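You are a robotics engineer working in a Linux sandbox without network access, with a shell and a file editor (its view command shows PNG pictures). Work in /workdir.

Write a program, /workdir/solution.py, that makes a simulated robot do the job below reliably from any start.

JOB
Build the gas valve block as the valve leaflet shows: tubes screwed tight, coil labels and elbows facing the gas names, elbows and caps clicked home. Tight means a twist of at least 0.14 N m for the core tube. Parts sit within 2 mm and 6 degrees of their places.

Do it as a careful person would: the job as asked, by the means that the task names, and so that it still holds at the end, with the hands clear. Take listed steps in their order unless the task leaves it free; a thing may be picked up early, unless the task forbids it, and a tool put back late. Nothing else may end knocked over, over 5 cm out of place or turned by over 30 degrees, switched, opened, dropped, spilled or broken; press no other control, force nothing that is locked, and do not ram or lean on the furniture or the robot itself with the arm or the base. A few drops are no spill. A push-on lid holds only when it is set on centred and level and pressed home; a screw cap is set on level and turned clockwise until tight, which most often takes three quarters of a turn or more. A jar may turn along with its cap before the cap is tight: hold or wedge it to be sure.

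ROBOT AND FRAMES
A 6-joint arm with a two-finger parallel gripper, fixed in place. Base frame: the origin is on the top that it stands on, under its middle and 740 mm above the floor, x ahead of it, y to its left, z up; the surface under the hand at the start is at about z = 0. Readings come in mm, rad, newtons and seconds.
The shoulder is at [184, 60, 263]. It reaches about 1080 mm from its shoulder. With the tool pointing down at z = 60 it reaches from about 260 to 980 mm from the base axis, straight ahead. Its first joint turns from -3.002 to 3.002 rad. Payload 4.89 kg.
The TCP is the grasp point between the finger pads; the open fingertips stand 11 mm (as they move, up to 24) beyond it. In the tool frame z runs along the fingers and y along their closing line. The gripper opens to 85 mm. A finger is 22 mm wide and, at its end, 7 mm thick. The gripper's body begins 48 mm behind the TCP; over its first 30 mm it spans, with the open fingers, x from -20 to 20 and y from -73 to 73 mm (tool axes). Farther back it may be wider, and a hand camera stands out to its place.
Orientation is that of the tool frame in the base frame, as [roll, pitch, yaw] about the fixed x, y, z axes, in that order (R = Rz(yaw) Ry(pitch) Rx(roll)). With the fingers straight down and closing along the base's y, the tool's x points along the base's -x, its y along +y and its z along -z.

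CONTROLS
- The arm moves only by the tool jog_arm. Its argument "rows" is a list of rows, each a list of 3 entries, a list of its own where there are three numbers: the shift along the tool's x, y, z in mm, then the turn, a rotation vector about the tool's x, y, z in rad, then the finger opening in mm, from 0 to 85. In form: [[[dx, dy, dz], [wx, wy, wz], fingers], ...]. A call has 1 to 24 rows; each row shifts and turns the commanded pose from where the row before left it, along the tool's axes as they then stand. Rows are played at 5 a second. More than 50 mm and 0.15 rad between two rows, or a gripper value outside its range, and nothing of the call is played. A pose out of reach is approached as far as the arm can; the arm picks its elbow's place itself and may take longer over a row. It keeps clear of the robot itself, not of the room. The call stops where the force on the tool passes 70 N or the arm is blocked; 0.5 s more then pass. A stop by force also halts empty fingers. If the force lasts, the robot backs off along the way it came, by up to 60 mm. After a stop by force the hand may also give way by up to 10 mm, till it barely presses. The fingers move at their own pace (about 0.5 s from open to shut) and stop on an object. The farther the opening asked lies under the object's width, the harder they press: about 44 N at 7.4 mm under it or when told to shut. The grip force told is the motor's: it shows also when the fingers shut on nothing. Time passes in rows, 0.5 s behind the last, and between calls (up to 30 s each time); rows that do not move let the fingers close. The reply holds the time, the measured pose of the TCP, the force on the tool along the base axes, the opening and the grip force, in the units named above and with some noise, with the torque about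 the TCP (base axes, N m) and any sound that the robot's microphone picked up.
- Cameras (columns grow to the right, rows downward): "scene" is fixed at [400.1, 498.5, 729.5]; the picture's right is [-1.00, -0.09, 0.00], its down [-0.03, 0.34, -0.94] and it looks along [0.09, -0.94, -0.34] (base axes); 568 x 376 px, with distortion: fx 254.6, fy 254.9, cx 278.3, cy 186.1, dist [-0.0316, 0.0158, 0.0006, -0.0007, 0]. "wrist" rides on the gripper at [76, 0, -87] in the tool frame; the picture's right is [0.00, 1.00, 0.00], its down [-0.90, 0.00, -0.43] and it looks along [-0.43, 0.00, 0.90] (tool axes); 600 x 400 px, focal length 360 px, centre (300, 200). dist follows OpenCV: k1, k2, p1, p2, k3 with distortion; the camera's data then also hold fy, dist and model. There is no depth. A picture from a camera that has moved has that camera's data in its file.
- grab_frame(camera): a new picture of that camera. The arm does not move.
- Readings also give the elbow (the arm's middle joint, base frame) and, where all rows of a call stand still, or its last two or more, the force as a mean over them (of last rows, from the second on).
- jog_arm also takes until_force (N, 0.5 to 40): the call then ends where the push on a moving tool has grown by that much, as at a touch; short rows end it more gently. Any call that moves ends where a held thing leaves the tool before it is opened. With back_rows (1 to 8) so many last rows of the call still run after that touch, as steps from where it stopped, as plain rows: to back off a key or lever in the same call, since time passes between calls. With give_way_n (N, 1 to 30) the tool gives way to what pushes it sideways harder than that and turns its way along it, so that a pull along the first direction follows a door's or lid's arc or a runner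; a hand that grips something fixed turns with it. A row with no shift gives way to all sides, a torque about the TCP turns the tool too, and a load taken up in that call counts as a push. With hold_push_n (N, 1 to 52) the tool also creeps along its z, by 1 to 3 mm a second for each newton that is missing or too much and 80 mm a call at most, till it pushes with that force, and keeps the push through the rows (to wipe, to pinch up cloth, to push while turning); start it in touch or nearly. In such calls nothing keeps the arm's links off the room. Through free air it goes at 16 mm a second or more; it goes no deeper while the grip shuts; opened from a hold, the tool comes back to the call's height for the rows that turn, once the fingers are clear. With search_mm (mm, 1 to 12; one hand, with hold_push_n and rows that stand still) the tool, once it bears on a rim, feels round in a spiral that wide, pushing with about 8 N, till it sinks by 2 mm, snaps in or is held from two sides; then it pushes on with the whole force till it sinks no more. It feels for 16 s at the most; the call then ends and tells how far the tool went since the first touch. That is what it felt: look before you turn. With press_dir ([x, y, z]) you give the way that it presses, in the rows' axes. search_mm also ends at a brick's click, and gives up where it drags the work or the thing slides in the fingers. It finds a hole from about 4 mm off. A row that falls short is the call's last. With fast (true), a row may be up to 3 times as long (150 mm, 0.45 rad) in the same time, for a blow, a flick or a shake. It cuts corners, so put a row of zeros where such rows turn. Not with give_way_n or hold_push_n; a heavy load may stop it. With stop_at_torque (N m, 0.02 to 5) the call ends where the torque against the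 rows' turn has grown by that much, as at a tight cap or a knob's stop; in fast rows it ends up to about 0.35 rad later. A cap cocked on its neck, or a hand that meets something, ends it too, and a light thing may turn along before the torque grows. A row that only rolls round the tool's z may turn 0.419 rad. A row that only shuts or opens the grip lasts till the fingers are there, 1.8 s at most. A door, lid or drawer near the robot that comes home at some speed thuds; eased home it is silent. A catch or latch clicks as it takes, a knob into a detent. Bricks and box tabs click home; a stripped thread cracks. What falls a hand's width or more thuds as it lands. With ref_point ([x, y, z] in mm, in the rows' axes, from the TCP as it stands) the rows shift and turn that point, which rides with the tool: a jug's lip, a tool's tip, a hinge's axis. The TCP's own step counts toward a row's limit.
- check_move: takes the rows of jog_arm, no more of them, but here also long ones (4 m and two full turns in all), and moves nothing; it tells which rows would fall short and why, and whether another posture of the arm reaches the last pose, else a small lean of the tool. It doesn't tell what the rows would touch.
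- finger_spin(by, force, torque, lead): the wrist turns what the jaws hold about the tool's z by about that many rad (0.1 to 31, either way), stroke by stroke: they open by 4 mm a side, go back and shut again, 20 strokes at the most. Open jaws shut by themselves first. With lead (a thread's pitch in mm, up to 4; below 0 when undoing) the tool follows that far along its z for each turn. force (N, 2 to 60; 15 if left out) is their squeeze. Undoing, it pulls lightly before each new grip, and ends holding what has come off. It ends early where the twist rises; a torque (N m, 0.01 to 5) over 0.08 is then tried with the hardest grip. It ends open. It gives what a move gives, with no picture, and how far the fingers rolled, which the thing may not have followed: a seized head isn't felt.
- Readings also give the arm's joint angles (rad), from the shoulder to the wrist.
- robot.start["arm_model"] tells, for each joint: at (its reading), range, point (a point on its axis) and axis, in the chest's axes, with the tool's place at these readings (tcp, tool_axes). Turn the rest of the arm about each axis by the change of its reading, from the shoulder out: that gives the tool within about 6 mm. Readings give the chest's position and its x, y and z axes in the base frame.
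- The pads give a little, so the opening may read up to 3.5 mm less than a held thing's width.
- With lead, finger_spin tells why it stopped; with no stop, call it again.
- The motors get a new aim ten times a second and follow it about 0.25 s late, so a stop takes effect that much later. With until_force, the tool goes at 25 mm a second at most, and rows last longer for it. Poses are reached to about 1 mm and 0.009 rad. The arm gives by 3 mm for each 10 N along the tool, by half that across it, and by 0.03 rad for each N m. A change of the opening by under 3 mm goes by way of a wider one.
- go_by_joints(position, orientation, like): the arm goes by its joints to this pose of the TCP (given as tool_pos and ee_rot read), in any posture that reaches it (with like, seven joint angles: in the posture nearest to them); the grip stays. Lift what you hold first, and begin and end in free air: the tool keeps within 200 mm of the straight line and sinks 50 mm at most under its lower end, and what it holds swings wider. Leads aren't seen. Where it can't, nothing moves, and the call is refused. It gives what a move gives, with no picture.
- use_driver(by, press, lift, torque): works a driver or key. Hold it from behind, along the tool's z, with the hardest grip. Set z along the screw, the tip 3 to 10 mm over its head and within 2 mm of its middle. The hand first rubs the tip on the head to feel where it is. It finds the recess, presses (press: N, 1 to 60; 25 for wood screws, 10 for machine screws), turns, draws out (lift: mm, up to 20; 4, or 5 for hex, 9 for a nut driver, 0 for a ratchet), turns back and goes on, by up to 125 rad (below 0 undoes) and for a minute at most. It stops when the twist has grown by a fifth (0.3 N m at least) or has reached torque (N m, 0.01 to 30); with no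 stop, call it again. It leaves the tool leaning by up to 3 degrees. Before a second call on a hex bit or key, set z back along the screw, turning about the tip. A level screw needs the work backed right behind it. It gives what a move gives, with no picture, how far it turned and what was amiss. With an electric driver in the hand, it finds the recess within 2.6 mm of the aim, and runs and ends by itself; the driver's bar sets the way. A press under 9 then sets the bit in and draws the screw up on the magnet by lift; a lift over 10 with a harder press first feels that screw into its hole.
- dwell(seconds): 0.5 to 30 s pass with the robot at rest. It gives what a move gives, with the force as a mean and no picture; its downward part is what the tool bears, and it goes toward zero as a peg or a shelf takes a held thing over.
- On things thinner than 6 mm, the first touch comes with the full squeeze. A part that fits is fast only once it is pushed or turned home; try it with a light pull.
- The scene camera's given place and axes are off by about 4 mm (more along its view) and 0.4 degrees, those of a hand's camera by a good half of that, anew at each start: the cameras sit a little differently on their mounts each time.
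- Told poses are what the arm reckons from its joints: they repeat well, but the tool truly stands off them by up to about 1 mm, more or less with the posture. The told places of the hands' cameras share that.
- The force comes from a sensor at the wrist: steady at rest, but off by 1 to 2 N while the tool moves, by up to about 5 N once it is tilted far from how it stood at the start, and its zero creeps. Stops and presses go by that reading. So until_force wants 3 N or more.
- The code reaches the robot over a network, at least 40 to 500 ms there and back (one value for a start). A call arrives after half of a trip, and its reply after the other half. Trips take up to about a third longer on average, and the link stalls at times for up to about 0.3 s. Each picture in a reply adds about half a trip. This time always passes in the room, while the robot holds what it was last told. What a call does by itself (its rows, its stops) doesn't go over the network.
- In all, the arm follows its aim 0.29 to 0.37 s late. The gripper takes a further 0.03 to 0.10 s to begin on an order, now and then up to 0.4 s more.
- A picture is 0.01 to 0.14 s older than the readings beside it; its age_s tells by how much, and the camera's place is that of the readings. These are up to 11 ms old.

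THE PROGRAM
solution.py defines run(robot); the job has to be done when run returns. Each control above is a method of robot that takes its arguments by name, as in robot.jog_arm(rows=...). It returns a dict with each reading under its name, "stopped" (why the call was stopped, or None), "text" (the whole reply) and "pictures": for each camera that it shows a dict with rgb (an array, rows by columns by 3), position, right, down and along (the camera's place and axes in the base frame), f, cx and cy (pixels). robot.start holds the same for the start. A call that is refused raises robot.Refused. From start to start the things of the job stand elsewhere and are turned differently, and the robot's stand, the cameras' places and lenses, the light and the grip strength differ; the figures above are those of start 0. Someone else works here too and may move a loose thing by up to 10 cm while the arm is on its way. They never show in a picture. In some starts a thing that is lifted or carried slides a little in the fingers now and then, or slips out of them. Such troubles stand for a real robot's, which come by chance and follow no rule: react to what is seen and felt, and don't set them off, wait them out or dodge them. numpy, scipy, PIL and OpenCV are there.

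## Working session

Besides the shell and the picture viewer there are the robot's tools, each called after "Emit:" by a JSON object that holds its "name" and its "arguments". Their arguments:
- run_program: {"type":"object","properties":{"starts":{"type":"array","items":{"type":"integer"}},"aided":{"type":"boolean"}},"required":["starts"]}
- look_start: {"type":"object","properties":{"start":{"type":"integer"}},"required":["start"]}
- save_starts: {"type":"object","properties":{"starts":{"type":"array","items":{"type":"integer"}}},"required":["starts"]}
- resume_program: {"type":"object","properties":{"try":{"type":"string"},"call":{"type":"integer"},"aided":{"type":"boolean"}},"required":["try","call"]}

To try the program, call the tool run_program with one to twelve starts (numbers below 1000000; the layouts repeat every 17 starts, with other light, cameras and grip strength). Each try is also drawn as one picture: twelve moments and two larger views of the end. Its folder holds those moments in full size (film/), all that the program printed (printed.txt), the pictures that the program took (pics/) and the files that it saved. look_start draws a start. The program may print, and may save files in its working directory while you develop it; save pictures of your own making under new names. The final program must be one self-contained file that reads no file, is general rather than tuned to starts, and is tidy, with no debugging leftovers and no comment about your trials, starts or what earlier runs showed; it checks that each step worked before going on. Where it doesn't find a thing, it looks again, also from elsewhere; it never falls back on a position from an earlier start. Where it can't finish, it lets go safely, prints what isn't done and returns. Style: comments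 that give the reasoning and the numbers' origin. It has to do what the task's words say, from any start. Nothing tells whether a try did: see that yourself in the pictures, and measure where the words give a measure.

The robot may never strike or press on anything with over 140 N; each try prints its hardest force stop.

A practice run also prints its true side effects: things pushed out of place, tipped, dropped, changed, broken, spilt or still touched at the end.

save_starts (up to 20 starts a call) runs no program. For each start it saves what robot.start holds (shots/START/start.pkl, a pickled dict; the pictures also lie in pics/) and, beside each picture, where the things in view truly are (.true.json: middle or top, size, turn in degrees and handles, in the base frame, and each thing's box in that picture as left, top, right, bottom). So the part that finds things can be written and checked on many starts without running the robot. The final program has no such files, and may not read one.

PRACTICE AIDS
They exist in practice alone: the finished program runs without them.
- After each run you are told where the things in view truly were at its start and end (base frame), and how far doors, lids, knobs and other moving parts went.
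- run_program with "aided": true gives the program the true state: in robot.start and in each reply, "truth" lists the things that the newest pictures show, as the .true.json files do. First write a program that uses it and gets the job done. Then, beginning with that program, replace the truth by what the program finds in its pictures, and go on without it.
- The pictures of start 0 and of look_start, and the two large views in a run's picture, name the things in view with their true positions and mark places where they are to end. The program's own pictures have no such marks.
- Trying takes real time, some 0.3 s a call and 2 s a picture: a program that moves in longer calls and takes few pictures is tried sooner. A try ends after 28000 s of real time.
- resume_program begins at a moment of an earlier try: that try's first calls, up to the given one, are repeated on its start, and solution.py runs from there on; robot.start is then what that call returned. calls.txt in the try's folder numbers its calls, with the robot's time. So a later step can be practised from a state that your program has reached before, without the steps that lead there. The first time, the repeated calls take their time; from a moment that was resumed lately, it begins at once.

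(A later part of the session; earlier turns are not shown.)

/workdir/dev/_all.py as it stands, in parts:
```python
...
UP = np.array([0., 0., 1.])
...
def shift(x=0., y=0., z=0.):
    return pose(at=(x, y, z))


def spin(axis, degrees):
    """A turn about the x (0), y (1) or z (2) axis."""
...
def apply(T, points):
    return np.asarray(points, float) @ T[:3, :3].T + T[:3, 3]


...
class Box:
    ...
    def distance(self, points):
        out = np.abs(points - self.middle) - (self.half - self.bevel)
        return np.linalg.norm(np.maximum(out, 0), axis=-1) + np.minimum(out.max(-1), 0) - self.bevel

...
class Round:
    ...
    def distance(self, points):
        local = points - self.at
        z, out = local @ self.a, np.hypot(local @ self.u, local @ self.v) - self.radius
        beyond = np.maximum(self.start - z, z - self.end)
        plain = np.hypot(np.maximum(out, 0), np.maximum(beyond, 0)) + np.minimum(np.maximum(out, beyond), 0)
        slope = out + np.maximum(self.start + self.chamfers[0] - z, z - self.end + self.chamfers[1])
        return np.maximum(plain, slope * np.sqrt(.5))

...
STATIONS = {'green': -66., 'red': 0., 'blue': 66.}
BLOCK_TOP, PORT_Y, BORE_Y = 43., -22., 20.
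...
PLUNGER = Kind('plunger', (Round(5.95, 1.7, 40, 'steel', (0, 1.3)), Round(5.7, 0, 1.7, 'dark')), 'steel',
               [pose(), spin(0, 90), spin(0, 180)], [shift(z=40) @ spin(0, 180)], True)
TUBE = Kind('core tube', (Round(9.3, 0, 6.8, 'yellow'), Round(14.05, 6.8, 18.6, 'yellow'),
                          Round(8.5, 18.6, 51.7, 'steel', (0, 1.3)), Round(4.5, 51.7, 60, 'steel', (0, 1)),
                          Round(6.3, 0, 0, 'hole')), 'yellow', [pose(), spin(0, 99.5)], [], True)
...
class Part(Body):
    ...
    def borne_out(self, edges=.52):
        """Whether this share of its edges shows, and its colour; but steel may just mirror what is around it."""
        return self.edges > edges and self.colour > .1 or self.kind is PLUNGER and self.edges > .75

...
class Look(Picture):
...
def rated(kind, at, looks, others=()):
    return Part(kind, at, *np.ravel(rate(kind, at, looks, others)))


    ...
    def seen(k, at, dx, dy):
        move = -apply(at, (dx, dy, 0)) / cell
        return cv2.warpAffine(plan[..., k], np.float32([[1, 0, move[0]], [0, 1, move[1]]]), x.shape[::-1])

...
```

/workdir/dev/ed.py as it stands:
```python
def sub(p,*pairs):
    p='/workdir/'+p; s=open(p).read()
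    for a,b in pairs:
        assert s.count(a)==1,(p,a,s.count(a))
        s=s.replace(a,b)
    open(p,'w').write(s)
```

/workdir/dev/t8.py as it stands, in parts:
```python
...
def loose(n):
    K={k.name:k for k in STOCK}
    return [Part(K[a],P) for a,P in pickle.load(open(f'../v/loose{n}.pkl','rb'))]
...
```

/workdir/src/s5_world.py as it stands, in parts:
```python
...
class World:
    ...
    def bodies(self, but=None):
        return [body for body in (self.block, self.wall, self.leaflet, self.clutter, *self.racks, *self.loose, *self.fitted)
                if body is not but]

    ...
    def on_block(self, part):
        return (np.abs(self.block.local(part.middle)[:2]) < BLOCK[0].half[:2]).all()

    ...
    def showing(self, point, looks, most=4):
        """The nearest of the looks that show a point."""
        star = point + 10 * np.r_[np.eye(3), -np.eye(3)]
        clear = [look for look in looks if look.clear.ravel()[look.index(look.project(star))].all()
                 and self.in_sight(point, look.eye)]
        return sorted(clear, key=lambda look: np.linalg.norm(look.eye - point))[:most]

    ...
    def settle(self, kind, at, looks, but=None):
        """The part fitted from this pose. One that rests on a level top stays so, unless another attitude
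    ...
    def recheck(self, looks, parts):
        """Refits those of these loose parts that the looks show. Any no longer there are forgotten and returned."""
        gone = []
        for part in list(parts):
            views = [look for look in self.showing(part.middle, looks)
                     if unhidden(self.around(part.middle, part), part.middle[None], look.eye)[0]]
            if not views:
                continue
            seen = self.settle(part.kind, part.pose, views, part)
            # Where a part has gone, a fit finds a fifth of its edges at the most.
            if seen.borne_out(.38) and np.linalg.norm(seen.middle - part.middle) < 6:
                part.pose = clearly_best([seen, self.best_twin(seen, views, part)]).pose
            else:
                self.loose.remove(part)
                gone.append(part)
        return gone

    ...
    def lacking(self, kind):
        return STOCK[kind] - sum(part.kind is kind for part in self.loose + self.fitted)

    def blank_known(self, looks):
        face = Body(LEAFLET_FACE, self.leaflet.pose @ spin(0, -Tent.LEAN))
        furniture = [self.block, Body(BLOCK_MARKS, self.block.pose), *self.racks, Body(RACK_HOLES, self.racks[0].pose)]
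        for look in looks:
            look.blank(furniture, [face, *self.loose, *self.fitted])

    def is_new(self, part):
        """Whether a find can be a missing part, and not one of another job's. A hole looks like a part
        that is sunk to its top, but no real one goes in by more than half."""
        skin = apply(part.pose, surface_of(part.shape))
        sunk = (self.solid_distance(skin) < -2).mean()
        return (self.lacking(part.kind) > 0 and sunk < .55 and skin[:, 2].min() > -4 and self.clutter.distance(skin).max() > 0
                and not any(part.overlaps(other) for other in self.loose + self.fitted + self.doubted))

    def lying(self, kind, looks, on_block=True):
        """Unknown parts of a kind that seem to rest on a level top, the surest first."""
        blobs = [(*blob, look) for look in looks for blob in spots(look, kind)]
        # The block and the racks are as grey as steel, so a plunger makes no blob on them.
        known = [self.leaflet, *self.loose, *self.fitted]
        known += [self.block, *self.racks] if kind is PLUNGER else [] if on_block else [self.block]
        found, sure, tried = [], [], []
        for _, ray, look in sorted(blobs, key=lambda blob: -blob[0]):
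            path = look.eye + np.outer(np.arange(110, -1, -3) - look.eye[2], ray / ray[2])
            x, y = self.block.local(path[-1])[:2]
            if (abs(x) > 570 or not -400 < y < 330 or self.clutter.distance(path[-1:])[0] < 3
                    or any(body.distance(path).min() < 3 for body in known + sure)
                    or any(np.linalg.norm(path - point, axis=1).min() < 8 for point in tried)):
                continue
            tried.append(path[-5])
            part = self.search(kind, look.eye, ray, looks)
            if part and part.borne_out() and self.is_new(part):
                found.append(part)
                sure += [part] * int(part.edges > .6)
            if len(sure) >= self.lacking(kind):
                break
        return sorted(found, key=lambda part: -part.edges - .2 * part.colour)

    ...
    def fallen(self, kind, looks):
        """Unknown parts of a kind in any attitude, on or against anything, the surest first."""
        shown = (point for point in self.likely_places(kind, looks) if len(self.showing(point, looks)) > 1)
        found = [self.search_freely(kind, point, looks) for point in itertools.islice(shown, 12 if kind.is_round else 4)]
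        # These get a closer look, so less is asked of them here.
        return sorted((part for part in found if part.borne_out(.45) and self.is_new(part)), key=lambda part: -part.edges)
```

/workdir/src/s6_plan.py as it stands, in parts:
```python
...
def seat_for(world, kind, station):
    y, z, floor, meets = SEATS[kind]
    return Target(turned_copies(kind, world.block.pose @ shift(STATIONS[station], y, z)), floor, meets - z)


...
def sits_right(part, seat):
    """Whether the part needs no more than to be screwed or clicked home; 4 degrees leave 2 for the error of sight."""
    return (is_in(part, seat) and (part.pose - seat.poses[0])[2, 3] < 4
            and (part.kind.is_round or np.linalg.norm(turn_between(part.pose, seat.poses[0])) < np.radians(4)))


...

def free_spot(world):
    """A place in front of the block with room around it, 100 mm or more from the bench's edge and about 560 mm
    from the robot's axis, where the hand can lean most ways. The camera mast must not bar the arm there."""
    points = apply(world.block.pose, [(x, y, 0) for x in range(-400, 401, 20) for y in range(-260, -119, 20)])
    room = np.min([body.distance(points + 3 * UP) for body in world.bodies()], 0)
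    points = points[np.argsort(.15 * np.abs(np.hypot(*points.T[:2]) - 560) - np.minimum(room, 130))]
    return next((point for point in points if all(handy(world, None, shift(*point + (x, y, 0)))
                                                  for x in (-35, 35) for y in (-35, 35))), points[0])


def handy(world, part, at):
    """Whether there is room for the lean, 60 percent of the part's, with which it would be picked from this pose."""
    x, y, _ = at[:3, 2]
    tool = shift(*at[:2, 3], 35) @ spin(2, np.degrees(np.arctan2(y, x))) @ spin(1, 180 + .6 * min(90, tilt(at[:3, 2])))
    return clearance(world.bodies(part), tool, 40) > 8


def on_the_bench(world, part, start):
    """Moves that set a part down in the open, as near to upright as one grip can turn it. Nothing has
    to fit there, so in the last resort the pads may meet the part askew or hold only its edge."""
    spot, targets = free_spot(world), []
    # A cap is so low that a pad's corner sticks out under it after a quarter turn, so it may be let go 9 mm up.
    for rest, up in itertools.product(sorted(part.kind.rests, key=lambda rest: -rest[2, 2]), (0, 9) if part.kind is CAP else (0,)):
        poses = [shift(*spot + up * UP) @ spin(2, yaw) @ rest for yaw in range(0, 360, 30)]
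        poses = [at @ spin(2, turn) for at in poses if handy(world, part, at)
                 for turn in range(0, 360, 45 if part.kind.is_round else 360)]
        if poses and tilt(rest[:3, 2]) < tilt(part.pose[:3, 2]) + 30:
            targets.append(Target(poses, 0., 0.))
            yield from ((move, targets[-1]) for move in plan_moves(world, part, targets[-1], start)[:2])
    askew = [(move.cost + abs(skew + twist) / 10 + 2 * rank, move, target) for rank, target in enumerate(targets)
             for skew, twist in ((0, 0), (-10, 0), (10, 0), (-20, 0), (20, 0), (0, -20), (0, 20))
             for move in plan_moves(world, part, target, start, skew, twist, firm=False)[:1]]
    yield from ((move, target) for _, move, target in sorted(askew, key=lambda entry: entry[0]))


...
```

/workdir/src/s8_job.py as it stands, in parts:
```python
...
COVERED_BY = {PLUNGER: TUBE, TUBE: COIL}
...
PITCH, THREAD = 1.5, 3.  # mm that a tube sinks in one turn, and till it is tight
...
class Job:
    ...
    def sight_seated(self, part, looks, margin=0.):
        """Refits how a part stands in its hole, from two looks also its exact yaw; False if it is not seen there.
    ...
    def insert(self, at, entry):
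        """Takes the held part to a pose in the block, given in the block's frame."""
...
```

```bash
cd /workdir; cat src/s8_job*
```

```text
# ---------------------------------------------------------------------------------------------
# The job
# ---------------------------------------------------------------------------------------------

# The leaflet's steps, each as (kind, station).
STAGES = [[(kind or ELBOWS[station], station) for station in STATIONS] for kind in (PLUNGER, TUBE, None, COIL, CAP)]
COVERED_BY = {PLUNGER: TUBE, TUBE: COIL}
CLICKS = (CAP, *ELBOWS.values())
# From 370 mm a picture spans 600 x 400 mm, so these points (block's frame) show each place about twice or more.
SURVEY = [(x, 110) for x in range(-450, 451, 180)] + [(x, -160) for x in range(450, -451, -180)]
WIDE = (5, 4, 3, 3, 2, 2, 1.5, 1.5)  # reaches (px) of a fit that may start some millimetres off
TWIST = .22  # N m: well over the 0.14 asked, for the wrist's reading is noisy
PITCH, THREAD = 1.5, 3.  # mm that a tube sinks in one turn, and till it is tight
TRIES = 20  # moves for one part; an awkward one takes three even when all goes well


class Job:
    def __init__(self, robot):
        self.robot, self.arm, self.world = robot, Arm(robot), None
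        self.wood, self.correction = None, np.zeros(6)
        self.done = {}

    # --- looking ---

    def frame(self, camera='wrist'):
        return self.robot.grab_frame(camera=camera)['pictures'][camera]

    def look(self):
        return Look(self.frame(), self.arm.tool, self.arm.width, self.wood, self.correction)

    def travel(self, goal, opening=None):
        if not self.arm.travel(self.world.bodies(), goal, opening):
            raise Mishap('there is no clear way')

    def view(self, point, distance, azimuths, slant):
        """Looks at a point of the block's frame from those of the azimuths to which the camera can get."""
        looks = []
        for azimuth in azimuths:
            options = views(self.world, apply(self.world.block.pose, point), distance, azimuth, slant, self.arm.aim)
            if any(self.arm.travel(self.world.bodies(), tool, 85.) for tool in itertools.islice(options, 5)):
                looks.append(self.look())
        return looks

    def find_block(self):
        """Spots the block from afar and measures it from five sides, which also calibrates the hand camera."""
        start = self.arm.aim
        # 360 mm is well over the leaflets. If the arm hides the block, it draws in and swings aside.
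        drawn_in = lifted(shift(*-.25 * start[:2, 3]) @ start, 450, 0)
        for lookout in (lifted(start, 360, 0), drawn_in, spin(2, 30) @ drawn_in, spin(2, -30) @ drawn_in):
            self.arm.move(line(self.arm.aim, lookout) + [lookout] * 2)
            for camera in ('scene', 'wrist'):
                clarity, block = spot_block([Picture(self.frame(camera))])
                if clarity < .1:
                    continue
                self.world = World(block)
                looks = self.view((0, 0, BLOCK_TOP), 240, (-90, 0, -45, -135, 180), 25)
                if len(looks) < 3:
                    continue
                block, correction, share = calibrate(spot_block(looks[:2])[1], looks, self.correction)
                if share > .75:
                    self.world, self.correction = World(block), correction
                    self.wood = np.median([look.wood for look in looks], 0)
                    return looks
        raise Mishap('the valve block was not found')

    def survey(self, distance=370, slant=0):
        return [look for x, y in SURVEY for look in self.view((x, y, 0), distance, [-90], slant)]

    def get_to_know(self):
        looks = self.find_block()
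        overview = self.survey()
        block, self.correction, _ = calibrate(self.world.block.pose, looks + overview, self.correction)
        self.world.move_block(block)
        self.world.map_bench(overview)
        for kind in STOCK:
            for part in self.world.lying(kind, overview, on_block=False):
                self.world.loose += [part] * self.world.is_new(part)
        self.hunt(overview)

    def blind_spots(self, looks):
        """More looks at the places that fewer than two of these show, such as under the robot's plate."""
        more, world = [], self.world
        foot = world.block.local(np.zeros(3))
        for x, y in itertools.product(range(-480, 481, 60), range(-300, 241, 60)):
            point = apply(world.block.pose, (x, y, 20))
            if (len(world.showing(point, looks + more)) < 2
                    and not any(body.holds(point[None])[0] for body in (STAND, world.leaflet, world.clutter))):
                more += self.view((x, y, 20), 300, [np.degrees(np.arctan2(y - foot[1], x - foot[0]))], 40)
        return more

    def hunt(self, looks, surveyed=True):
        """Searches the looks, and then looks farther and farther, till all the parts are accounted for."""
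        world = self.world
        for more in (list, *[self.survey] * (not surveyed), lambda: self.blind_spots(looks), lambda: self.survey(300, 25)):
            if not any(map(world.lacking, STOCK)):
                return
            fresh = more()
            world.recheck(fresh, world.loose)
            looks += fresh
            for find, kind in itertools.product((world.lying, world.fallen), STOCK):
                if world.lacking(kind):
                    world.blank_known(looks)
                    for part in find(kind, looks)[:world.lacking(kind) + 2]:
                        looks += self.confirm(part) if world.is_new(part) else []
        self.look_at_seats()
        # If no other turns up, a part that was doubted is real after all.
        doubted, world.doubted = world.doubted, []
        for part in doubted:
            world.loose += [Part(part.kind, part.pose)] * world.is_new(part)

    def confirm(self, part):
        """Looks at what seems to be a part from close by, and takes it as one if that bears it out."""
        world = self.world
        looks = self.view(world.block.local(part.middle), 220, (-90, 30, 150), 30)
        shown = world.showing(part.middle, looks)
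        if len(shown) > 1:
            part = world.best_twin(world.settle(part.kind, part.pose, shown), shown)
        if part.borne_out() and world.is_new(part):
            world.loose.append(part)
        return looks

    def front_view(self):
        return self.view((0, 0, 60), 240, (-115, -65), 40)

    def look_at_seats(self, margin=0.):
        """A missing part may have dropped into its place, where a search would overlook it. Returns the looks."""
        world = self.world
        looks = self.front_view() if any(map(world.lacking, STOCK)) else []
        for kind, station in itertools.chain(*STAGES):
            seat = seat_for(world, kind, station)
            part = Part(kind, seat.poses[0])
            taken = any(other.kind is kind and is_in(other, seat) for other in world.loose + world.fitted)
            if looks and world.lacking(kind) and not taken and self.sight_seated(part, looks, margin):
                world.loose.append(part)
        return looks

    def sight_block(self, looks, held=()):
        """Refits the block from close by, which takes out the arm's error in this posture."""
        world = self.world
        others = [*world.around(world.block.pose[:3, 3], world.block, 150), *held]
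        at = fit(BLOCK_MARKS, world.block.pose, looks, LEVEL, others, WIDE)
        if not any(matched(BLOCK_MARKS, at, look, others) > .5 for look in looks):
            raise Mishap('the block is not where it was')
        world.move_block(at)

    def follow_block(self):
        """Makes sure of the block, which may have been moved. Returns the looks."""
        world, before = self.world, self.world.block.pose
        looks = self.view((0, 0, BLOCK_TOP), 330, (-90, -45), 12)
        for moved in (False, True) if looks else ():
            if moved:
                world.move_block(fit(BLOCK_MARKS, spot_block(looks)[1], looks, reaches=(8, 6, *WIDE)))
            with suppress(Mishap):
                self.sight_block(looks)
                return looks
        world.move_block(before)
        return looks

    def sight_held(self, look, gripped, doubtful):
        """Refits the part in the fingers from its pose as gripped, and returns it in the base frame.

        One view tells a slide downward only poorly from a shift across the fingers. So a slide is believed only
        if it is plain to see, or if the shift would be more than the 2 mm that a pick leaves; and a swing between
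        the pads only once the part has failed to go in."""
        kind, tool = gripped.kind, self.arm.tool
        x, y, z = np.c_[tool[:3, :3].T, np.zeros((3, 3))]
        pads = shift(z=fingertip(self.arm.width) - 5)

        def refit(drops, swings, *motions):
            starts = (shift(z=-drop) @ tool @ pads @ spin(1, swing) @ inverse(pads) @ gripped.pose
                      for drop in drops for swing in swings)
            return max((rated(kind, fit(kind.shape, at, [look], np.array(motions), (), WIDE), [look]) for at in starts),
                       key=lambda part: part.score)

        seen, slid = refit([0], [0], x, y), refit(range(0, 25, 4), [0], FREE[2], y)
        shifted = abs((inverse(tool) @ seen.pose - gripped.pose)[0, 3]) > 2.2
        if slid.edges > .45 and slid.score > seen.score * (1 if shifted or doubtful else 1.5):
            seen = slid
        if doubtful:
            seen = clearly_best([seen, refit((-6, 0, 6), range(-24, 25, 12), x, y, z, np.roll(y, 3))])
        self.arm.held = Part(kind, inverse(tool) @ seen.pose) if seen.edges > .35 else gripped
        return Part(kind, tool @ self.arm.held.pose)

    def sight_seated(self, part, looks, margin=0.):
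        """Refits how a part stands in its hole, from two looks also its exact yaw; False if it is not seen there.

        The margin is an extra share of its edges that must show."""
        kind, others = part.kind, self.world.around(part.middle, part)
        if kind is PLUNGER:
            # Steel on the grey block can show as little as a fifth of its edges, too few to fit to;
            # an empty bore shows under a tenth of them.
            ways = [part.pose] + [part.pose @ kind.overturned] * (len(looks) > 1)
            seen = max((rated(kind, at, looks, others) for at in ways), key=lambda way: way.score)
            there = seen.edges > .15 + margin
        else:
            motions = FREE[[2, 5] if len(looks) > 1 and not kind.is_round else [2]]
            starts = (part.pose @ spin(2, yaw) for yaw in range(0, 360, 360 if kind.is_round else 90))
            fits = [rated(kind, fit(part.shape, at, looks, motions, others, WIDE), looks, others) for at in starts]
            # One look cannot tell a rise from the play in the hole, so what 2 mm of play explain is taken as that.
            level = rated(kind, fit(part.shape, part.pose, looks, FREE[:2], others, WIDE), looks, others)
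            if len(looks) == 1 and apart(level.pose, part.pose) < 2:
                fits.insert(0, Part(kind, part.pose, level.score, level.edges, level.colour))
            seen = clearly_best(fits)
            there = seen.edges > .4 + margin and seen.colour > .3
        if there:
            part.pose = upright_or_not(kind, seen.pose, looks)
        return there

    # --- handling ---

    def approach(self, part, move):
        """Goes up to the part, sights it and returns the pick's pose, put right by what was seen."""
        arm, world = self.arm, self.world
        grip = inverse(part.pose) @ move.pick
        self.travel(move.pick @ shift(z=-HOVER), move.opening)
        look = self.look()
        if world.on_block(part):
            self.sight_block([look])
        if world.recheck([look], [part]):
            raise Mishap('the part is not where it was')
        tool = part.pose @ grip
        if np.linalg.norm(turn_between(tool, move.pick)) > .25 or joints_for(tool) is None:
            raise Mishap('the part lies otherwise than it seemed')
        arm.settle_at(tool @ shift(z=-HOVER))
        return tool

    def pick(self, part, move):
        """Grips the part and returns the tool's pose there."""
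        arm, tool = self.arm, self.approach(part, move)
        if arm.slide(tool) > 2.5:
            raise Mishap('the fingers met something')
        arm.fingers(0.)
        # The pads give by up to 3.5 mm; a part pinched askew reads wider.
        if not -3.5 < arm.width - move.width < 4:
            arm.fingers(move.opening)
            raise Mishap('the part is not between the fingers')
        # The pads centre and square the part; the rest of the arm's error stays in the grip.
        error = np.r_[apply(inverse(arm.tool), tool[:3, 3]), turn_between(arm.tool, tool)] * [1, 0, 1, 0, 1, 0]
        arm.held = Part(part.kind, nudged(pose(), error) @ move.held)
        arm.held_width, arm.clicked = arm.width, part.clicked
        self.world.loose.remove(part)
        return tool

    def insert(self, at, entry):
        """Takes the held part to a pose in the block, given in the block's frame."""
        arm, world, gripped = self.arm, self.world, self.arm.held

        def goal(up):
            return shift(z=up) @ world.block.pose @ at @ inverse(arm.held.pose)

        def height():
            return (arm.tool - goal(0))[2, 3]

        self.travel(goal(entry + 15))
        for attempt in range(3):
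            look = self.look()
            self.sight_block([look], [self.sight_held(look, gripped, attempt > 0)])
            arm.slide(goal(entry + 5), 4.)
            if height() < entry + 7:
                arm.settle_at(goal(entry + 5))
                arm.slide(goal(0), 2.5)
                # A touch well above the hole's rim is something else, and is not to be rubbed on.
                if 2.5 < height() < entry + 3:
                    arm.feel()
                if height() < max(3, entry / 4):
                    return
            arm.move(line(arm.aim, shift(z=entry + 15 - height()) @ arm.aim, 10.))
            arm.settle_at(goal(entry + 15))
        raise Mishap('the part does not go in')

    def set_down(self, way):
        """Sets the held part down along these poses."""
        self.travel(way[0])
        for tool in way[1:]:
            self.arm.slide(tool, 4.)

    def let_go(self):
        """Opens, backs off and returns the part as it should now stand."""
        arm = self.arm
        part = Part(arm.held.kind, arm.tool @ arm.held.pose)
        part.clicked, arm.held = arm.clicked, None
        self.world.loose.append(part)
        arm.fingers(arm.width + LET_GO)
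        arm.back_off()
        return part

    def carry(self, part, move, target, home):
        """Takes a part to the target, which is its seat if home, and checks that it stands there."""
        arm, world = self.arm, self.world
        at = move.place @ move.held
        in_block = inverse(world.block.pose) @ at
        tool = self.pick(part, move)
        way = [step @ tool for step in move.way_out]
        try:
            turning = is_in(part, target) and swivel(world, part, tool, at, move.width)
            if turning:
                arm.move(turning)
                arm.slide(shift(z=(at - arm.aim @ arm.held.pose)[2, 3]) @ arm.aim, 2.5)
            else:
                arm.move([stage for a, b in zip([arm.aim, *way], way) for stage in line(a, b, 10.)])
                if target.entry:
                    self.insert(in_block, target.entry)
                else:
                    self.set_down([shift(z=up) @ at @ inverse(arm.held.pose) for up in (25, 0)])
            if home and part.kind in CLICKS and not arm.clicked:
                arm.press(24)
        except Mishap:
            if arm.held:
                self.set_down(way[::-1] + [tool])
                self.let_go()
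            raise
        part = self.let_go()
        if target.entry:
            part.pose = world.block.pose @ in_block
            there = self.sight_seated(part, [self.look()])
        else:
            part.pose = shift(z=-apply(part.pose, part.kind.skin)[:, 2].min()) @ part.pose
            there = not world.recheck([self.look()], [part])
        if not there:
            raise Mishap('the part does not stand where it was put')

    def over(self, part, height, opening):
        """Goes over a part in the block with the fingers straight down; returns the pose that has the
        fingertips at a height in the part's frame."""
        tool = upright_hand(self.world, part, height, opening)
        if tool is None:
            raise Mishap('the part cannot be reached from above')
        grip = inverse(self.world.block.pose) @ tool
        self.travel(shift(z=HOVER) @ tool, opening)
        self.sight_block([self.look()])
        self.arm.settle_at(shift(z=HOVER) @ self.world.block.pose @ grip)
        return self.world.block.pose @ grip

    def screw_tight(self, tube, seat):
        """Turns the tube by its nut; that takes about 23 rad of the fingers' roll."""
        arm = self.arm
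        to_go = np.clip(THREAD + (tube.pose - seat.poses[0])[2, 3], 0, THREAD)
        tube.pose = seat.poses[0] @ shift(z=to_go - THREAD)
        grip = self.over(tube, 10.5, 38)
        if arm.slide(grip) > 2.5:
            raise Mishap('the fingers met something')
        stops = (arm.call(self.robot.finger_spin, by=12, lead=PITCH, torque=TWIST, force=20) for _ in range(4))
        twisted = 'twist' in next(filter(None, stops), '')
        sunk = (grip - arm.tool)[2, 3]
        if twisted and sunk < to_go - 2:
            # A twist that comes too soon means that the tube is cocked, so it is eased for another try.
            arm.call(self.robot.finger_spin, by=-4, lead=-PITCH, force=40)
            twisted = False
        arm.fingers(38.)
        arm.back_off()
        if not twisted:
            raise Mishap('the tube does not get tight')
        tube.pose = tube.pose @ shift(z=-to_go)

    def click_home(self, part, seat):
        """Presses on the part's top with the shut fingertips, twice as hard as a click takes."""
        arm = self.arm
        part.pose = shift(z=(seat.poses[0] - part.pose)[2, 3]) @ part.pose
        top = self.over(part, part.hull.high[2], 0)
        arm.slide(shift(z=6) @ top)
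        arm.press(30)
        missed = abs((arm.tool - top)[2, 3]) > 3
        arm.back_off()
        if missed:
            raise Mishap('the part could not be pressed home')
        part.clicked = True

    # --- the steps ---

    def fill(self, kind, station):
        """Fits a part of this kind at the station, trying other ways as things go wrong."""
        world, tried, stuck = self.world, [], 0
        for _ in range(TRIES):
            seat = seat_for(world, kind, station)
            part = next((part for part in world.loose if part.kind is kind and sits_right(part, seat)), None)
            try:
                if part is None:
                    plan = fresh_plan(plans(world, kind, seat, self.arm.aim), tried)
                    stuck = 0 if plan else stuck + 1
                    if not plan:
                        raise Mishap('no such part is in reach')
                    part, move, target = plan
                    tried.append(move.pick)
                    self.carry(part, move, target, target is seat)
                    continue
                if kind is TUBE:
                    self.screw_tight(part, seat)
                elif kind in CLICKS and not part.clicked:
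                    self.click_home(part, seat)
                world.loose.remove(part)
                world.fitted.append(part)
                self.done[kind, station] = part
                return
            except Mishap as mishap:
                print(f'{kind.name}, {station} station: {mishap}')
                if stuck > 2:
                    break
                if part in world.loose:
                    world.miss(part)
                self.recover()
        raise Mishap(f'the {kind.name} of the {station} station could not be fitted')

    def come_free(self):
        """Sets down what the hand may still hold, and draws it back."""
        arm = self.arm
        if arm.held:
            arm.slide(shift(z=-arm.aim[2, 3]) @ arm.aim, 4.)
            self.let_go()
        elif self.world and clearance(self.world.bodies(), arm.aim, arm.width) < FAR:
            arm.back_off()

    def recover(self):
        """Looks anew at the block and at the place where something went wrong."""
        x, y, _ = self.world.block.local(self.arm.aim[:3, 3])
        with suppress(Mishap):
            self.come_free()
            looks = self.view((x, y, max(self.world.floors(self.arm.aim[:3, 3])) + 10), 300, (-90, -10, -170), 25)
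            from_above = self.follow_block()
            self.world.recheck(looks, self.world.loose)
            self.hunt(looks + from_above + self.look_at_seats(margin=.15), surveyed=False)

    def inspect(self):
        """Looks at the fitted parts from the front. Those that are amiss count as loose again."""
        world, looks = self.world, self.front_view()
        try:
            self.sight_block(looks)
        except Mishap:
            self.follow_block()
            return
        for (kind, station), part in list(self.done.items()):
            seat = seat_for(world, kind, station)
            if (COVERED_BY.get(kind), station) not in self.done and not (
                    self.sight_seated(part, looks) and sits_right(part, seat)
                    and (kind is not TUBE or (part.pose - seat.poses[0])[2, 3] < -THREAD / 2)):
                print(f'{kind.name}, {station} station: it does not sit right')
                del self.done[kind, station]
                world.fitted.remove(part)
                world.loose.append(part)

    def build(self):
        self.get_to_know()
        steps = []
        for stage in STAGES:
            steps += stage
            for _ in range(4):
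                for step in steps:
                    if step not in self.done:
                        self.fill(*step)
                self.inspect()
                if len(self.done) == len(steps):
                    break
            else:
                raise Mishap('a part cannot be made to sit right')


def run(robot):
    job = Job(robot)
    try:
        job.build()
    except Mishap as mishap:
        print(f'Stopped: {mishap}.')
        with suppress(Mishap):
            job.come_free()
    left = [f'{kind.name} ({station})' for stage in STAGES for kind, station in stage if (kind, station) not in job.done]
    print('Not done: ' + ', '.join(left) if left else 'The valve block is built.')
```

```bash
cd /workdir/dev; cat build.py trace.py inject.py state.py resume.py cl.sh; cat t38.py t39.py; ls ../runs | tail -20; df -h /workdir | tail -1
```

```text
import sys,glob,os
def source(extra=()):
    return '\n\n'.join(open(f).read().rstrip('\n')+'\n' for f in sorted(glob.glob('/workdir/src/s*.py'))+list(extra))
def load(g,extra=()):
    open('/workdir/dev/_all.py','w').write(source(extra))
    exec(compile(source(extra),'/workdir/dev/_all.py','exec'),g)
if __name__=='__main__':
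    open('/workdir/solution.py','w').write(source(sys.argv[1:]))
# ---- dev only: tracing ----
import pickle, traceback, time, sys, os
np.set_printoptions(precision=1, suppress=True, linewidth=200, legacy='1.25')
_LOG = open('log.txt', 'w', buffering=1)
_S = {'n': 0, 'depth': 0, 'job': None, 'truth': [], 'pics': 0}
def log(*a): print('  ' * _S['depth'] + ' '.join(map(str, a)), file=_LOG)
_NAME = {'coil': 'valve coil', 'plunger': 'valve plunger', 'cap': 'coil cap', 'core tube': 'core tube', **{c + ' elbow': c + ' hose elbow' for c in STATIONS}}
def _b(p):
    w = _S['job'].world if _S['job'] else None
    return (w.block.local(np.array(p, float)) if w else np.array(p, float)).round(1)
def _err(kind, at):
    c = [x for x in _S['truth'] or [] if x['name'] == _NAME[kind.name]]
    if not c: return ''
    m = Part(kind, at).middle
    x = min(c, key=lambda x: np.linalg.norm(m - x['centre']))
    yaw = (np.degrees(np.arctan2(at[1, 0], at[0, 0])) - x['yaw'] + 180) % 360 - 180
    return f"[err {m - x['centre']} tilt {tilt(at[:3, 2]):.0f}/{x['tilt']}" + ('' if kind.is_round else f' yaw {yaw:.0f}') + ']'
def _d(v):
    if isinstance(v, Part): return f'<{v.kind.name} {_b(v.pose[:3, 3])} t{tilt(v.pose[:3, 2]):.0f}>'
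    if isinstance(v, Kind): return v.name
    if isinstance(v, Move): return f'<move c{v.cost:.1f} w{v.width:.0f} o{v.opening:.0f} lean {tilt(-v.pick[:3, 2]):.0f}/{tilt(-v.place[:3, 2]):.0f}>'
    if isinstance(v, Target): return f'<target {_b(v.poses[0][:3, 3])}>'
    if isinstance(v, np.ndarray): return str(_b(v[:3, 3])) if v.shape == (4, 4) else str(v)
    if isinstance(v, (list, tuple)): return f'[{len(v)}]' if len(v) > 3 or any(not np.isscalar(u) for u in v) else str(v)
    if isinstance(v, (Look, Picture)): return 'look'
    if isinstance(v, float): return f'{v:.1f}'
    return str(v)[:40]
class _Proxy:
    def __init__(s, robot): s._r = robot; s.start = robot.start; s.Refused = robot.Refused
    def __getattr__(s, name):
        f = getattr(s._r, name)
        def call(**kw):
            _S['n'] += 1
            try: r = f(**kw)
            except s.Refused as e:
                log(f"#{_S['n']} {name} REFUSED {e}"); raise
            if name == 'grab_frame':
                _S['truth'] = r.get('truth'); job = _S['job']
                p = dict(r['pictures'][kw['camera']]); p.update(tool=job.arm.tool, width=job.arm.width, truth=r.get('truth'), n=_S['n'],
                    held=job.arm.held and (job.arm.held.kind.name, job.arm.held.pose), wood=job.wood, correction=job.correction,
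                    block=job.world and job.world.block.pose,
                    parts=job.world and [(q.kind.name, q.pose, q in job.world.fitted) for q in job.world.loose + job.world.fitted])
                os.makedirs('fr', exist_ok=True); pickle.dump(p, open(f"fr/{_S['n']:04d}.pkl", 'wb'))
                log(f"#{_S['n']} grab {kw['camera']}")
            elif name == 'check_move':
                if 'would fall short' in r: log(f"#{_S['n']} check SHORT", r['text'][:150])
            else:
                o = {k: v for k, v in kw.items() if k != 'rows'}
                log(f"#{_S['n']} t{r['t']:.0f} {name[:3]} {len(kw.get('rows', []))} {o or ''} -> {_b(r['tool_pos'])} F{np.array(r['force'])} w{r['width']}", str(r['stopped'] or '').split(';')[0].replace('the force on the tool changed by as much as was asked', 'FORCE'), r.get('heard') or '')
            return r
        return call
def _trace(cls, name):
    f = getattr(cls, name)
    def g(self, *a, **k):
        log(f'> {name}', *map(_d, a), *[f'{n}={_d(v)}' for n, v in k.items()]); _S['depth'] += 1
        try:
            r = f(self, *a, **k)
            if r is not None and name not in ('view', 'survey'): log('=', _d(r), _err(r.kind, r.pose) if isinstance(r, Part) else '')
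            return r
        except Mishap as e:
            log('! MISHAP', e); raise
        finally: _S['depth'] -= 1
    setattr(cls, name, g)
for _n, _f in list(vars(Job).items()):
    if callable(_f) and _n not in ('__init__', 'frame', 'look', 'travel', 'view'): _trace(Job, _n)
_init = Job.__init__
def _ji(s, robot): _S['job'] = s; _init(s, robot)
Job.__init__ = _ji
_settle = World.settle
def _recheck_wrap(f):
    def g(self, looks, parts, *a, **k):
        parts = list(parts); before = [p.pose for p in parts]; seen = {}
        def st(self, kind, at, looks, but=None):
            r = _settle(self, kind, at, looks, but); seen.setdefault(id(but), r); return r
        World.settle = st
        try: r = f(self, looks, parts, *a, **k)
        finally: World.settle = _settle
        for p, b in zip(parts, before):
            q = seen.get(id(p))
            if q and (len(parts) < 6 or p not in self.loose): log('recheck', _d(q), f'moved {apart(b, q.pose):.1f} e{q.edges:.2f} c{q.colour:.2f}', _err(q.kind, q.pose), ('' if apart(p.pose, q.pose) < .01 else 'TWIN ' + _d(p) + _err(p.kind, p.pose)) if p in self.loose else 'GONE')
        return r
    return g
World.recheck = _recheck_wrap(World.recheck)
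def _fm_wrap(f):
    def g(self, kind, looks, **k):
        t = time.process_time(); r = f(self, kind, looks, **k)
        log(f.__name__, kind.name, len(looks), f'cpu {time.process_time() - t:.0f}:', *[f'{_d(q)} e{q.edges:.2f} c{q.colour:.2f} {_err(q.kind, q.pose) if self.fitted or len(looks) != 12 else ""}' for q in r[:4]])
        return r
    return g
World.lying, World.fallen = _fm_wrap(World.lying), _fm_wrap(World.fallen)
_confirm = Job.confirm
def _cf(self, part):
    n = len(self.world.loose); r = _confirm(self, part); q = self.world.loose[-1]
    log('CONFIRMED' if len(self.world.loose) > n else 'REJECTED', *([_d(q), f'e{q.edges:.2f} c{q.colour:.2f}', _err(q.kind, q.pose)] if len(self.world.loose) > n else []))
    return r
Job.confirm = _cf
_rate = rate
def rate(kind, at, looks, *a, **k):
    r = _rate(kind, at, looks, *a, **k)
    if any(sys._getframe(k).f_code.co_name.startswith('sight') for k in (1, 2, 3)): log('rate', kind.name, _b(at[:3, 3]), f'{r[0][0]:.0f} e{r[1][0]:.2f} c{r[2][0]:.2f}', _err(kind, at))
    return r
_matched = matched
def matched(shape, at, look, *a, **k):
    r = _matched(shape, at, look, *a, **k)
    if any(sys._getframe(k).f_code.co_name.startswith('sight') for k in (1, 2)): log('matched', f'{r:.2f}', _b(at[:3, 3]))
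    return r
_fill = Job.fill
def _dump(self, *a):
    w = self.world; P = lambda q: (q.kind.name, q.pose, q.clicked)
    os.makedirs('st', exist_ok=True)
    pickle.dump(dict(block=w.block.pose, racks=[r.pose for r in w.racks], leaflet=w.leaflet.pose, clutter=(w.clutter.pose, [(np.float32(m), h) for m, h in w.clutter.shape[0].maps]),
        loose=[P(q) for q in w.loose], done={(k.name, s): P(q) for (k, s), q in self.done.items()}, wood=self.wood, correction=self.correction, opening=self.arm.opening),
        open(f"st/{_S['n']:04d}_{a[0].name.split()[-1]}_{a[1]}.pkl", 'wb'))
    return _fill(self, *a)
Job.fill = lambda self, *a: (_dump if a[1] == 'green' else _fill)(self, *a)
_print = print
_run = run
def run(robot):
    try: _run(_Proxy(robot))
    except Exception:
        s = traceback.format_exc(); log(s); _print(s[-600:])
    import resource; _print('calls', _S['n'], 'cpu', round(time.process_time()), 'MB', resource.getrusage(0).ru_maxrss >> 10)
# ---- dev only: lets go of parts on the way, to practise the recovery ----
_RATE = .22
_travel = Arm.travel
def _drop(self, bodies, goal, opening=None):
    if 'rng' not in _S: _S['rng'] = np.random.default_rng(int(abs(self.robot.start['pictures']['wrist']['rgb'].astype(int).sum()))); _S['drops'] = 0
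    rng = _S['rng']
    if self.held and _S['drops'] < 5 and rng.random() < _RATE:
        path = next(routes(bodies, self.aim, goal, self.width, self.held), None)
        if path:
            _S['drops'] += 1
            k = min(len(path), int(rng.random() * 1.25 * len(path)) + 1)
            self.move(path[:k]); held = self.held; self.held = None
            log('INJECT', held.kind.name, _b((self.tool @ held.pose)[:3, 3]), f'{k}/{len(path)}'); _print('INJECT', held.kind.name, _b((self.tool @ held.pose)[:3, 3]))
            self.fingers(self.width + 8); self.fingers(0.)
            raise Mishap('the part slipped out')
    return _travel(self, bodies, goal, opening)
Arm.travel = _drop
# dev: rebuilds the world from a state dump
def load_state(path):
    import pickle
    s = pickle.load(open(path, 'rb')); K = {k.name: k for k in STOCK}
    def P(t):
        p = Part(K[t[0]], t[1], 1, 1, 1); p.clicked = t[2]; return p
    w = World(s['block']); w.racks = [Body(sh, p) for sh, p in zip((PLUNGER_RACK, COIL_RACK), s['racks'])]
    w.leaflet = Body(LEAFLET, s['leaflet']); g = Ground(np.zeros(Ground.X.shape, bool)); g.maps = s['clutter'][1]
    w.clutter = Body((g,), s['clutter'][0]); w.loose = [P(t) for t in s['loose']]
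    done = {(K[k], st): P(t) for (k, st), t in s['done'].items()}; w.fitted = list(done.values())
    return w, done, s
# dev: continue from a state dump, after some sabotage (STATE and sabotage are defined in the file that follows)
def _resume(self):
    w, done, s = load_state(STATE); self.world, self.done, self.wood, self.correction = w, done, s['wood'], s['correction']
    self.arm.opening = s['opening']
    sabotage(self)
Job.get_to_know = _resume
_inspect = Job.inspect
def _build(self):
    self.get_to_know(); steps = []
    for k, stage in enumerate(STAGES[:LAST + 1]):
        steps += stage
        if all(step in self.done for step in steps): continue
        for _ in range(4):
            for step in steps:
                if step not in self.done: self.fill(*step)
            self.inspect()
            if len(self.done) == len(steps): break
        else: raise Mishap('a part cannot be made to sit right')
Job.build = _build
def lay(job, part, rest, up=0, spot=None):
    w = job.world; spot = free_spot(w) if spot is None else spot
    poses = [shift(*spot + up * UP) @ spin(2, yaw) @ rest @ spin(2, t) for yaw in range(0, 360, 30) for t in range(0, 360, 45 if part.kind.is_round else 360)]
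    tg = Target([p for p in poses if handy(w, part, p)], 0., 0.)
    job.carry(part, plan_moves(w, part, tg, job.arm.aim)[0], tg, False); return w.loose[-1]
def drop_at(job, part, at):
    w = job.world; tg = Target(turned_copies(part.kind, w.block.pose @ at), 0., 0.)
    m = plan_moves(w, part, tg, job.arm.aim)[0]; tool = job.pick(part, m); job.arm.move(line(tool, shift(z=55) @ tool)); job.travel(m.place)
    job.arm.held = None; job.arm.fingers(job.arm.width + 8); job.arm.fingers(0.); job.recover()
#!/bin/bash
# condensed log from the first mishap on: cl.sh RUN [from-pattern] [n]
grep -E "> (carry|drag|fill|screw|click)|MISHAP|INJECT|CONFIRMED|REJECTED|lying|fallen|GONE|TWIN|SHORT|REFUSED|hold_push" /workdir/runs/$1/log.txt | awk '{l=$0; sub(/^ +/,"",l)} l!=p{print l} {p=l}' | sed -n "/${2:-MISHAP}/,\$p" | cut -c1-${4:-200} | head -${3:-60}
from t32 import *
import re
def leaning(seat):
    return [seat@shift(z=16)@spin(2,way)@shift(x=2)@spin(1,lean)@shift(z=-inside) for way in range(0,360,15)
            for lean,inside in ((11,15),*itertools.product(range(20,61,8),(5,10)))]
def go(R,ns):
    fs=[frame(R,n) for n in ns]; w=world_at(fs[-1]); L=[look_of(f) for f in fs]; T=[x for f in fs for x in f['truth'] or []]
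    for x in (-66,0,66):
        seat=w.block.pose@shift(x,20,27); t=time.time(); O=[w.block]
        up=rated(PLUNGER,seat,L,O)
        c=sorted((rated(PLUNGER,a,L,O) for a in leaning(seat)),key=lambda q:-q.edges)[:4]
        f=max((rated(PLUNGER,fit(PLUNGER.shape,q.pose,L,FREE,O),L,O) for q in c),key=lambda q:q.edges)
        tr=[x['tilt'] for x in T if x['name']=='valve plunger' and np.linalg.norm(up.middle-x['centre'])<20]
        print(R,ns,x,'truth',tr[:1],f'up {up.edges:.2f} | lean {c[0].edges:.2f} t{tilt(c[0].pose[:3,2]):.0f} | fit {f.edges:.2f} t{tilt(f.pose[:3,2]):.0f}',err(f,T) if tr else '',f'{time.time()-t:.1f}s',flush=True)
def fronts(pat):
    for d in sorted(glob.glob(f'/workdir/runs/{pat}')):
        s=open(d+'/log.txt').read(); s=s[:s.find('> fill core tube')]
        for m in list(re.finditer(r'> front_view.*?#(\d+) grab.*?#(\d+) grab',s,re.S))[-2:]: yield d.split('/')[-1],(int(m[1]),int(m[2]))
if __name__=='__main__':
    go('032_start180',(105,109)); go('032_start180',(89,93,105,109)); go('032_start181',(643,647))
    for R,ns in fronts('032_*'): go(R,ns)
from t38 import *
def go2(R,ns):
    w=setup(R,R+'/st/*plunger*',ns[-1]); fs=[frame(R,n) for n in ns]; L=[look_of(f) for f in fs]; T=[x for f in fs for x in f['truth'] or []]
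    w.loose=[p for p in w.loose if not w.on_block(p)]; w.fitted=[]; w.blank_known(L); out=[]
    for x in (-66,0,66):
        seat=w.block.pose@shift(x,20,27); O=[w.block]; V=w.showing(seat[:3,3]+25*UP,L)
        up=rated(PLUNGER,seat,V,O)
        c=sorted((rated(PLUNGER,a,V,O) for a in leaning(seat)),key=lambda q:-q.edges)[:4]
        f=w.settle(PLUNGER,c[0].pose,V)
        tr=[x['tilt'] for x in T if x['name']=='valve plunger' and np.linalg.norm(up.middle-x['centre'])<20]
        out.append(f'{tr[-1:]} up {up.edges:.2f} lean {c[0].edges:.2f} t{tilt(c[0].pose[:3,2]):.0f} fit {f.edges:.2f} t{tilt(f.pose[:3,2]):.0f}'+(' '+err(f,T[::-1])[4:-10] if tr and tr[-1] else ''))
    print(R[-3:],ns[-1],*out,sep=' | ',flush=True)
if __name__=='__main__':
    go2('032_start180',(85,89,93,97,101,105,109)); go2('032_start180',(173,177,181))
    for R,ns in fronts('032_*'): go2(R,ns)
    for R in ('032_start181','032_start183','032_start184','023_start164'):
        for run,ns,kind in __import__('t34').cases(R):
            if kind.name=='plunger': go2(run,ns)
023_start173
023_start174
023_start175
023_start176
024_start175
025_start175
026_start175
027_start175
028_start175
029_start175
030_start175
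031_start175
032_start177
032_start178
032_start179
032_start180
032_start181
032_start182
032_start183
032_start184
/dev/vda        252G  7.5G   74G  10% /
```

```bash
cd /workdir; cp -r src /tmp/src_032; cat dev/ed.py; cat > /tmp/e1.py <<'EOF'
import sys; sys.path.insert(0,'/workdir/dev')
from ed import sub
sub('src/s5_world.py',
("""            # Where a part has gone, a fit finds a fifth of its edges at the most.
            if seen.borne_out(.38) and np.linalg.norm(seen.middle - part.middle) < 6:
""","""            # Where a part has gone, a fit finds a fifth of its edges at the most. Steel on the grey block shows few more.
            there = seen.edges > .25 if part.kind is PLUNGER and self.on_block(part) else seen.borne_out(.38)
            if there and np.linalg.norm(seen.middle - part.middle) < 6:
"""),
("""            if part and part.borne_out() and self.is_new(part):
                found.append(part)
""","""            if part and part.borne_out() and self.is_new(part) and self.showing(part.middle, looks):
                found.append(part)
"""),
("""        # These get a closer look, so less is asked of them here.
        return sorted((part for part in found if part.borne_out(.45) and self.is_new(part)), key=lambda part: -part.edges)
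""","""        # These get a closer look, so less is asked of them here.
        return sorted((part for part in found if part.borne_out(.45) and self.is_new(part) and self.showing(part.middle, looks)),
                      key=lambda part: -part.edges)

    def cocked(self, looks):
        \"\"\"Unknown plungers that stick aslant in a bore, the surest first.\"\"\"
        found = []
        for x in STATIONS.values():
            mouth = self.block.pose @ shift(x, BORE_Y, BLOCK_TOP)
            # One that is right in wedges at 11 degrees; the less it is in, the more it can lean.
            poses = [mouth @ spin(2, way) @ shift(x=2) @ spin(1, lean) @ shift(z=-inside) for way in range(0, 360, 15)
                     for lean, inside in ((11, 15), *itertools.product(range(20, 61, 8), (5, 10)))]
            views = self.showing(mouth[:3, 3] + 9 * UP, looks)
            if len(views) > 1:
                best = max((rated(PLUNGER, at, views, [self.block]) for at in poses), key=lambda part: part.edges)
                found.append(self.settle(PLUNGER, best.pose, views))
        # An empty bore bears out a sixth of such edges at the most.
        return sorted((part for part in found if part.edges > .25), key=lambda part: -part.edges)
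"""))
sub('src/s8_job.py',
("""            looks += fresh
            for find, kind in""","""            looks += fresh
            if world.lacking(PLUNGER):
                world.blank_known(looks)
                for part in world.cocked(looks):
                    world.loose += [part] * world.is_new(part)
            for find, kind in"""),
("""        \"\"\"Looks at the fitted parts from the front. Those that are amiss count as loose again.\"\"\"""",
"""        \"\"\"Looks at the fitted parts from the front. Those that are amiss count as loose again, or as missing.\"\"\""""),
("""            seat = seat_for(world, kind, station)
            if (COVERED_BY.get(kind), station) not in self.done and not (
                    self.sight_seated(part, looks) and sits_right(part, seat)
                    and (kind is not TUBE or (part.pose - seat.poses[0])[2, 3] < -THREAD / 2)):
                print(f'{kind.name}, {station} station: it does not sit right')
                del self.done[kind, station]
                world.fitted.remove(part)
                world.loose.append(part)
""","""            if (COVERED_BY.get(kind), station) in self.done:
                continue
            seat, there = seat_for(world, kind, station), self.sight_seated(part, looks)
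            if not (there and sits_right(part, seat) and (kind is not TUBE or (part.pose - seat.poses[0])[2, 3] < -THREAD / 2)):
                print(f'{kind.name}, {station} station: it does not sit right')
                del self.done[kind, station]
                world.fitted.remove(part)
                world.loose += [part] if there else []
"""))
sub('src/s6_plan.py',
("""def free_spot(world):
    \"\"\"A place in front of the block with room around it, 100 mm or more from the bench's edge and about 560 mm
    from the robot's axis, where the hand can lean most ways. The camera mast must not bar the arm there.\"\"\"
    points = apply(world.block.pose, [(x, y, 0) for x in range(-400, 401, 20) for y in range(-260, -119, 20)])
    room = np.min([body.distance(points + 3 * UP) for body in world.bodies()], 0)
    points = points[np.argsort(.15 * np.abs(np.hypot(*points.T[:2]) - 560) - np.minimum(room, 130))]
    return next((point for point in points if all(handy(world, None, shift(*point + (x, y, 0)))
""","""def free_spot(world, part):
    \"\"\"A place for a part in front of the block with room around it, well away from the bench's edge (y = -365 at
    the nearest) and about 560 mm from the robot's axis, where the hand can lean most ways. The camera mast must
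    not bar the arm there.\"\"\"
    grid = np.array([(x, y, 0) for x in range(-400, 401, 20) for y in range(-260, -119, 20)])
    points = apply(world.block.pose, grid)
    room = np.min([body.distance(points + 3 * UP) for body in world.bodies(part)], 0)
    costs = .15 * np.abs(np.hypot(*points.T[:2]) - 560) + np.maximum(-200 - grid[:, 1], 0) - np.minimum(room, 110)
    points = points[np.argsort(costs)]
    return next((point for point in points if all(handy(world, part, shift(*point + (x, y, 0)))
"""),
("spot, targets = free_spot(world), []","spot, targets = free_spot(world, part), []"))
EOF
python /tmp/e1.py; sed -i 's/free_spot(w)/free_spot(w, part)/' dev/resume.py; cat dev/t32.py dev/t34.py; cat /tmp/sab.py /tmp/sab2.py
```

```text
def sub(p,*pairs):
    p='/workdir/'+p; s=open(p).read()
    for a,b in pairs:
        assert s.count(a)==1,(p,a,s.count(a))
        s=s.replace(a,b)
    open(p,'w').write(s)
# replay a hunt: t32.py RUN state_glob frame_for_world frames kind
from fr import *
exec(open('/workdir/dev/state.py').read())
def setup(run,st,nw):
    w,done,s=load_state(glob.glob(f'/workdir/runs/{st}')[0]); ww=world_at(frame(run,nw)); w.loose,w.fitted,w.block=ww.loose,ww.fitted,ww.block
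    return w
def show(w,q,T): print('   ',w.block.local(q.middle).round(),f't{tilt(q.pose[:3,2]):.0f} s{q.score:.0f} e{q.edges:.2f} c{q.colour:.2f}',err(q,T))
def replay(w,run,ns,kind):
    fs=[frame(run,n) for n in ns]; L=[look_of(f) for f in fs]; w.blank_known(L); T=[x for f in fs for x in f['truth']]
    for f in (w.lying,w.fallen):
        t=time.time(); r=f(kind,L); print(f.__name__,kind.name,ns,f'{time.time()-t:.0f}s')
        for q in r[:4]: show(w,q,T)
if __name__=='__main__':
    R='025_start175'; S='023_start175/st/*cap*'
    replay(setup(R,S,44),R,(20,24,28,32,36,40,44),CAP)
    replay(setup(R,S,98),R,(74,78,82,86,90,94,98),CAP)
    replay(setup(R,S,152),R,(128,132,136,140,144,148,152),CAP)
    R='023_start164'; S='023_start164/st/*plunger*'
    replay(setup(R,S,127),R,(103,107,111,115,119,123,127),PLUNGER)
# regression of the search for dropped parts
from t32 import *
import re
def cases(pat):
    for d in sorted(glob.glob(f'/workdir/runs/{pat}')):
        run=d.split('/')[-1]
        if not glob.glob(d+'/st/*'): continue
        lines=open(d+'/log.txt').read().split('\n'); ns=None
        for l in lines:
            if '> recover' in l: ns=[]
            m=re.search(r'#(\d+) grab wrist',l)
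            if m and ns is not None: ns.append(int(m[1]))
            m=re.match(r'\s*lying (.+?) \d+ cpu',l)
            if m and ns: yield run,ns,K[m[1]]; ns=None
            if '> carry' in l: ns=None
if __name__=='__main__':
  for i,(run,ns,kind) in enumerate(cases(sys.argv[1])):
    if len(sys.argv)>2 and i not in map(int,sys.argv[2].split(',')): continue
    w=setup(run,run+'/st/*plunger*',ns[-1]); fs=[frame(run,n) for n in ns]; L=[look_of(f) for f in fs]
    w.recheck(L[:3],w.loose)
    if not w.lacking(kind): print(i,run,kind.name,'nothing lacking'); continue
    w.blank_known(L); T=[x for f in fs for x in (f['truth'] or [])]
    miss={tuple(w.block.local(np.array(x['centre'])).round(-1)):x['tilt'] for x in T if x['name']==NAME[kind.name] and all(np.linalg.norm(p.middle-x['centre'])>8 for p in w.loose+w.fitted if p.kind is kind)}
    print(i,run,kind.name,len(ns),miss)
    for f in (w.lying,w.fallen):
        t=time.time(); r=f(kind,L); print('  ',f.__name__,f'{time.time()-t:.0f}s',*[f"{w.block.local(q.middle).round()} s{q.score:.0f} e{q.edges:.2f} {err(q,T)}" for q in r[:2]],sep=' | ',flush=True)
STATE = '/workdir/runs/023_start175/st/0420_cap_green.pkl'
LAST = 4
def sabotage(job):
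    w = job.world; caps = [p for p in w.loose if p.kind is CAP]
    try: lay(job, caps[0], CAP.rests[1], 9)
    except Mishap: job.recover()
    drop_at(job, caps[1], shift(33, 14, 98))
    try: drop_at(job, caps[2], shift(-33, 58, 60))
    except Exception as e: log('sab', e); drop_at(job, caps[2], shift(-33, 60, 98))
STATE = __import__('glob').glob('/workdir/runs/023_start175/st/*plunger*')[0]
LAST = 0
def sabotage(job):
    w = job.world
    p = [p for p in w.loose if p.kind is PLUNGER][0]
    p = lay(job, p, PLUNGER.rests[1])
    try: p = lay(job, p, PLUNGER.rests[2], 0, free_spot(w))
    except Mishap as e: log('sab', e)
    log('sab', _d(p), p in w.loose)
    w.loose.remove(p); job.recover()
```

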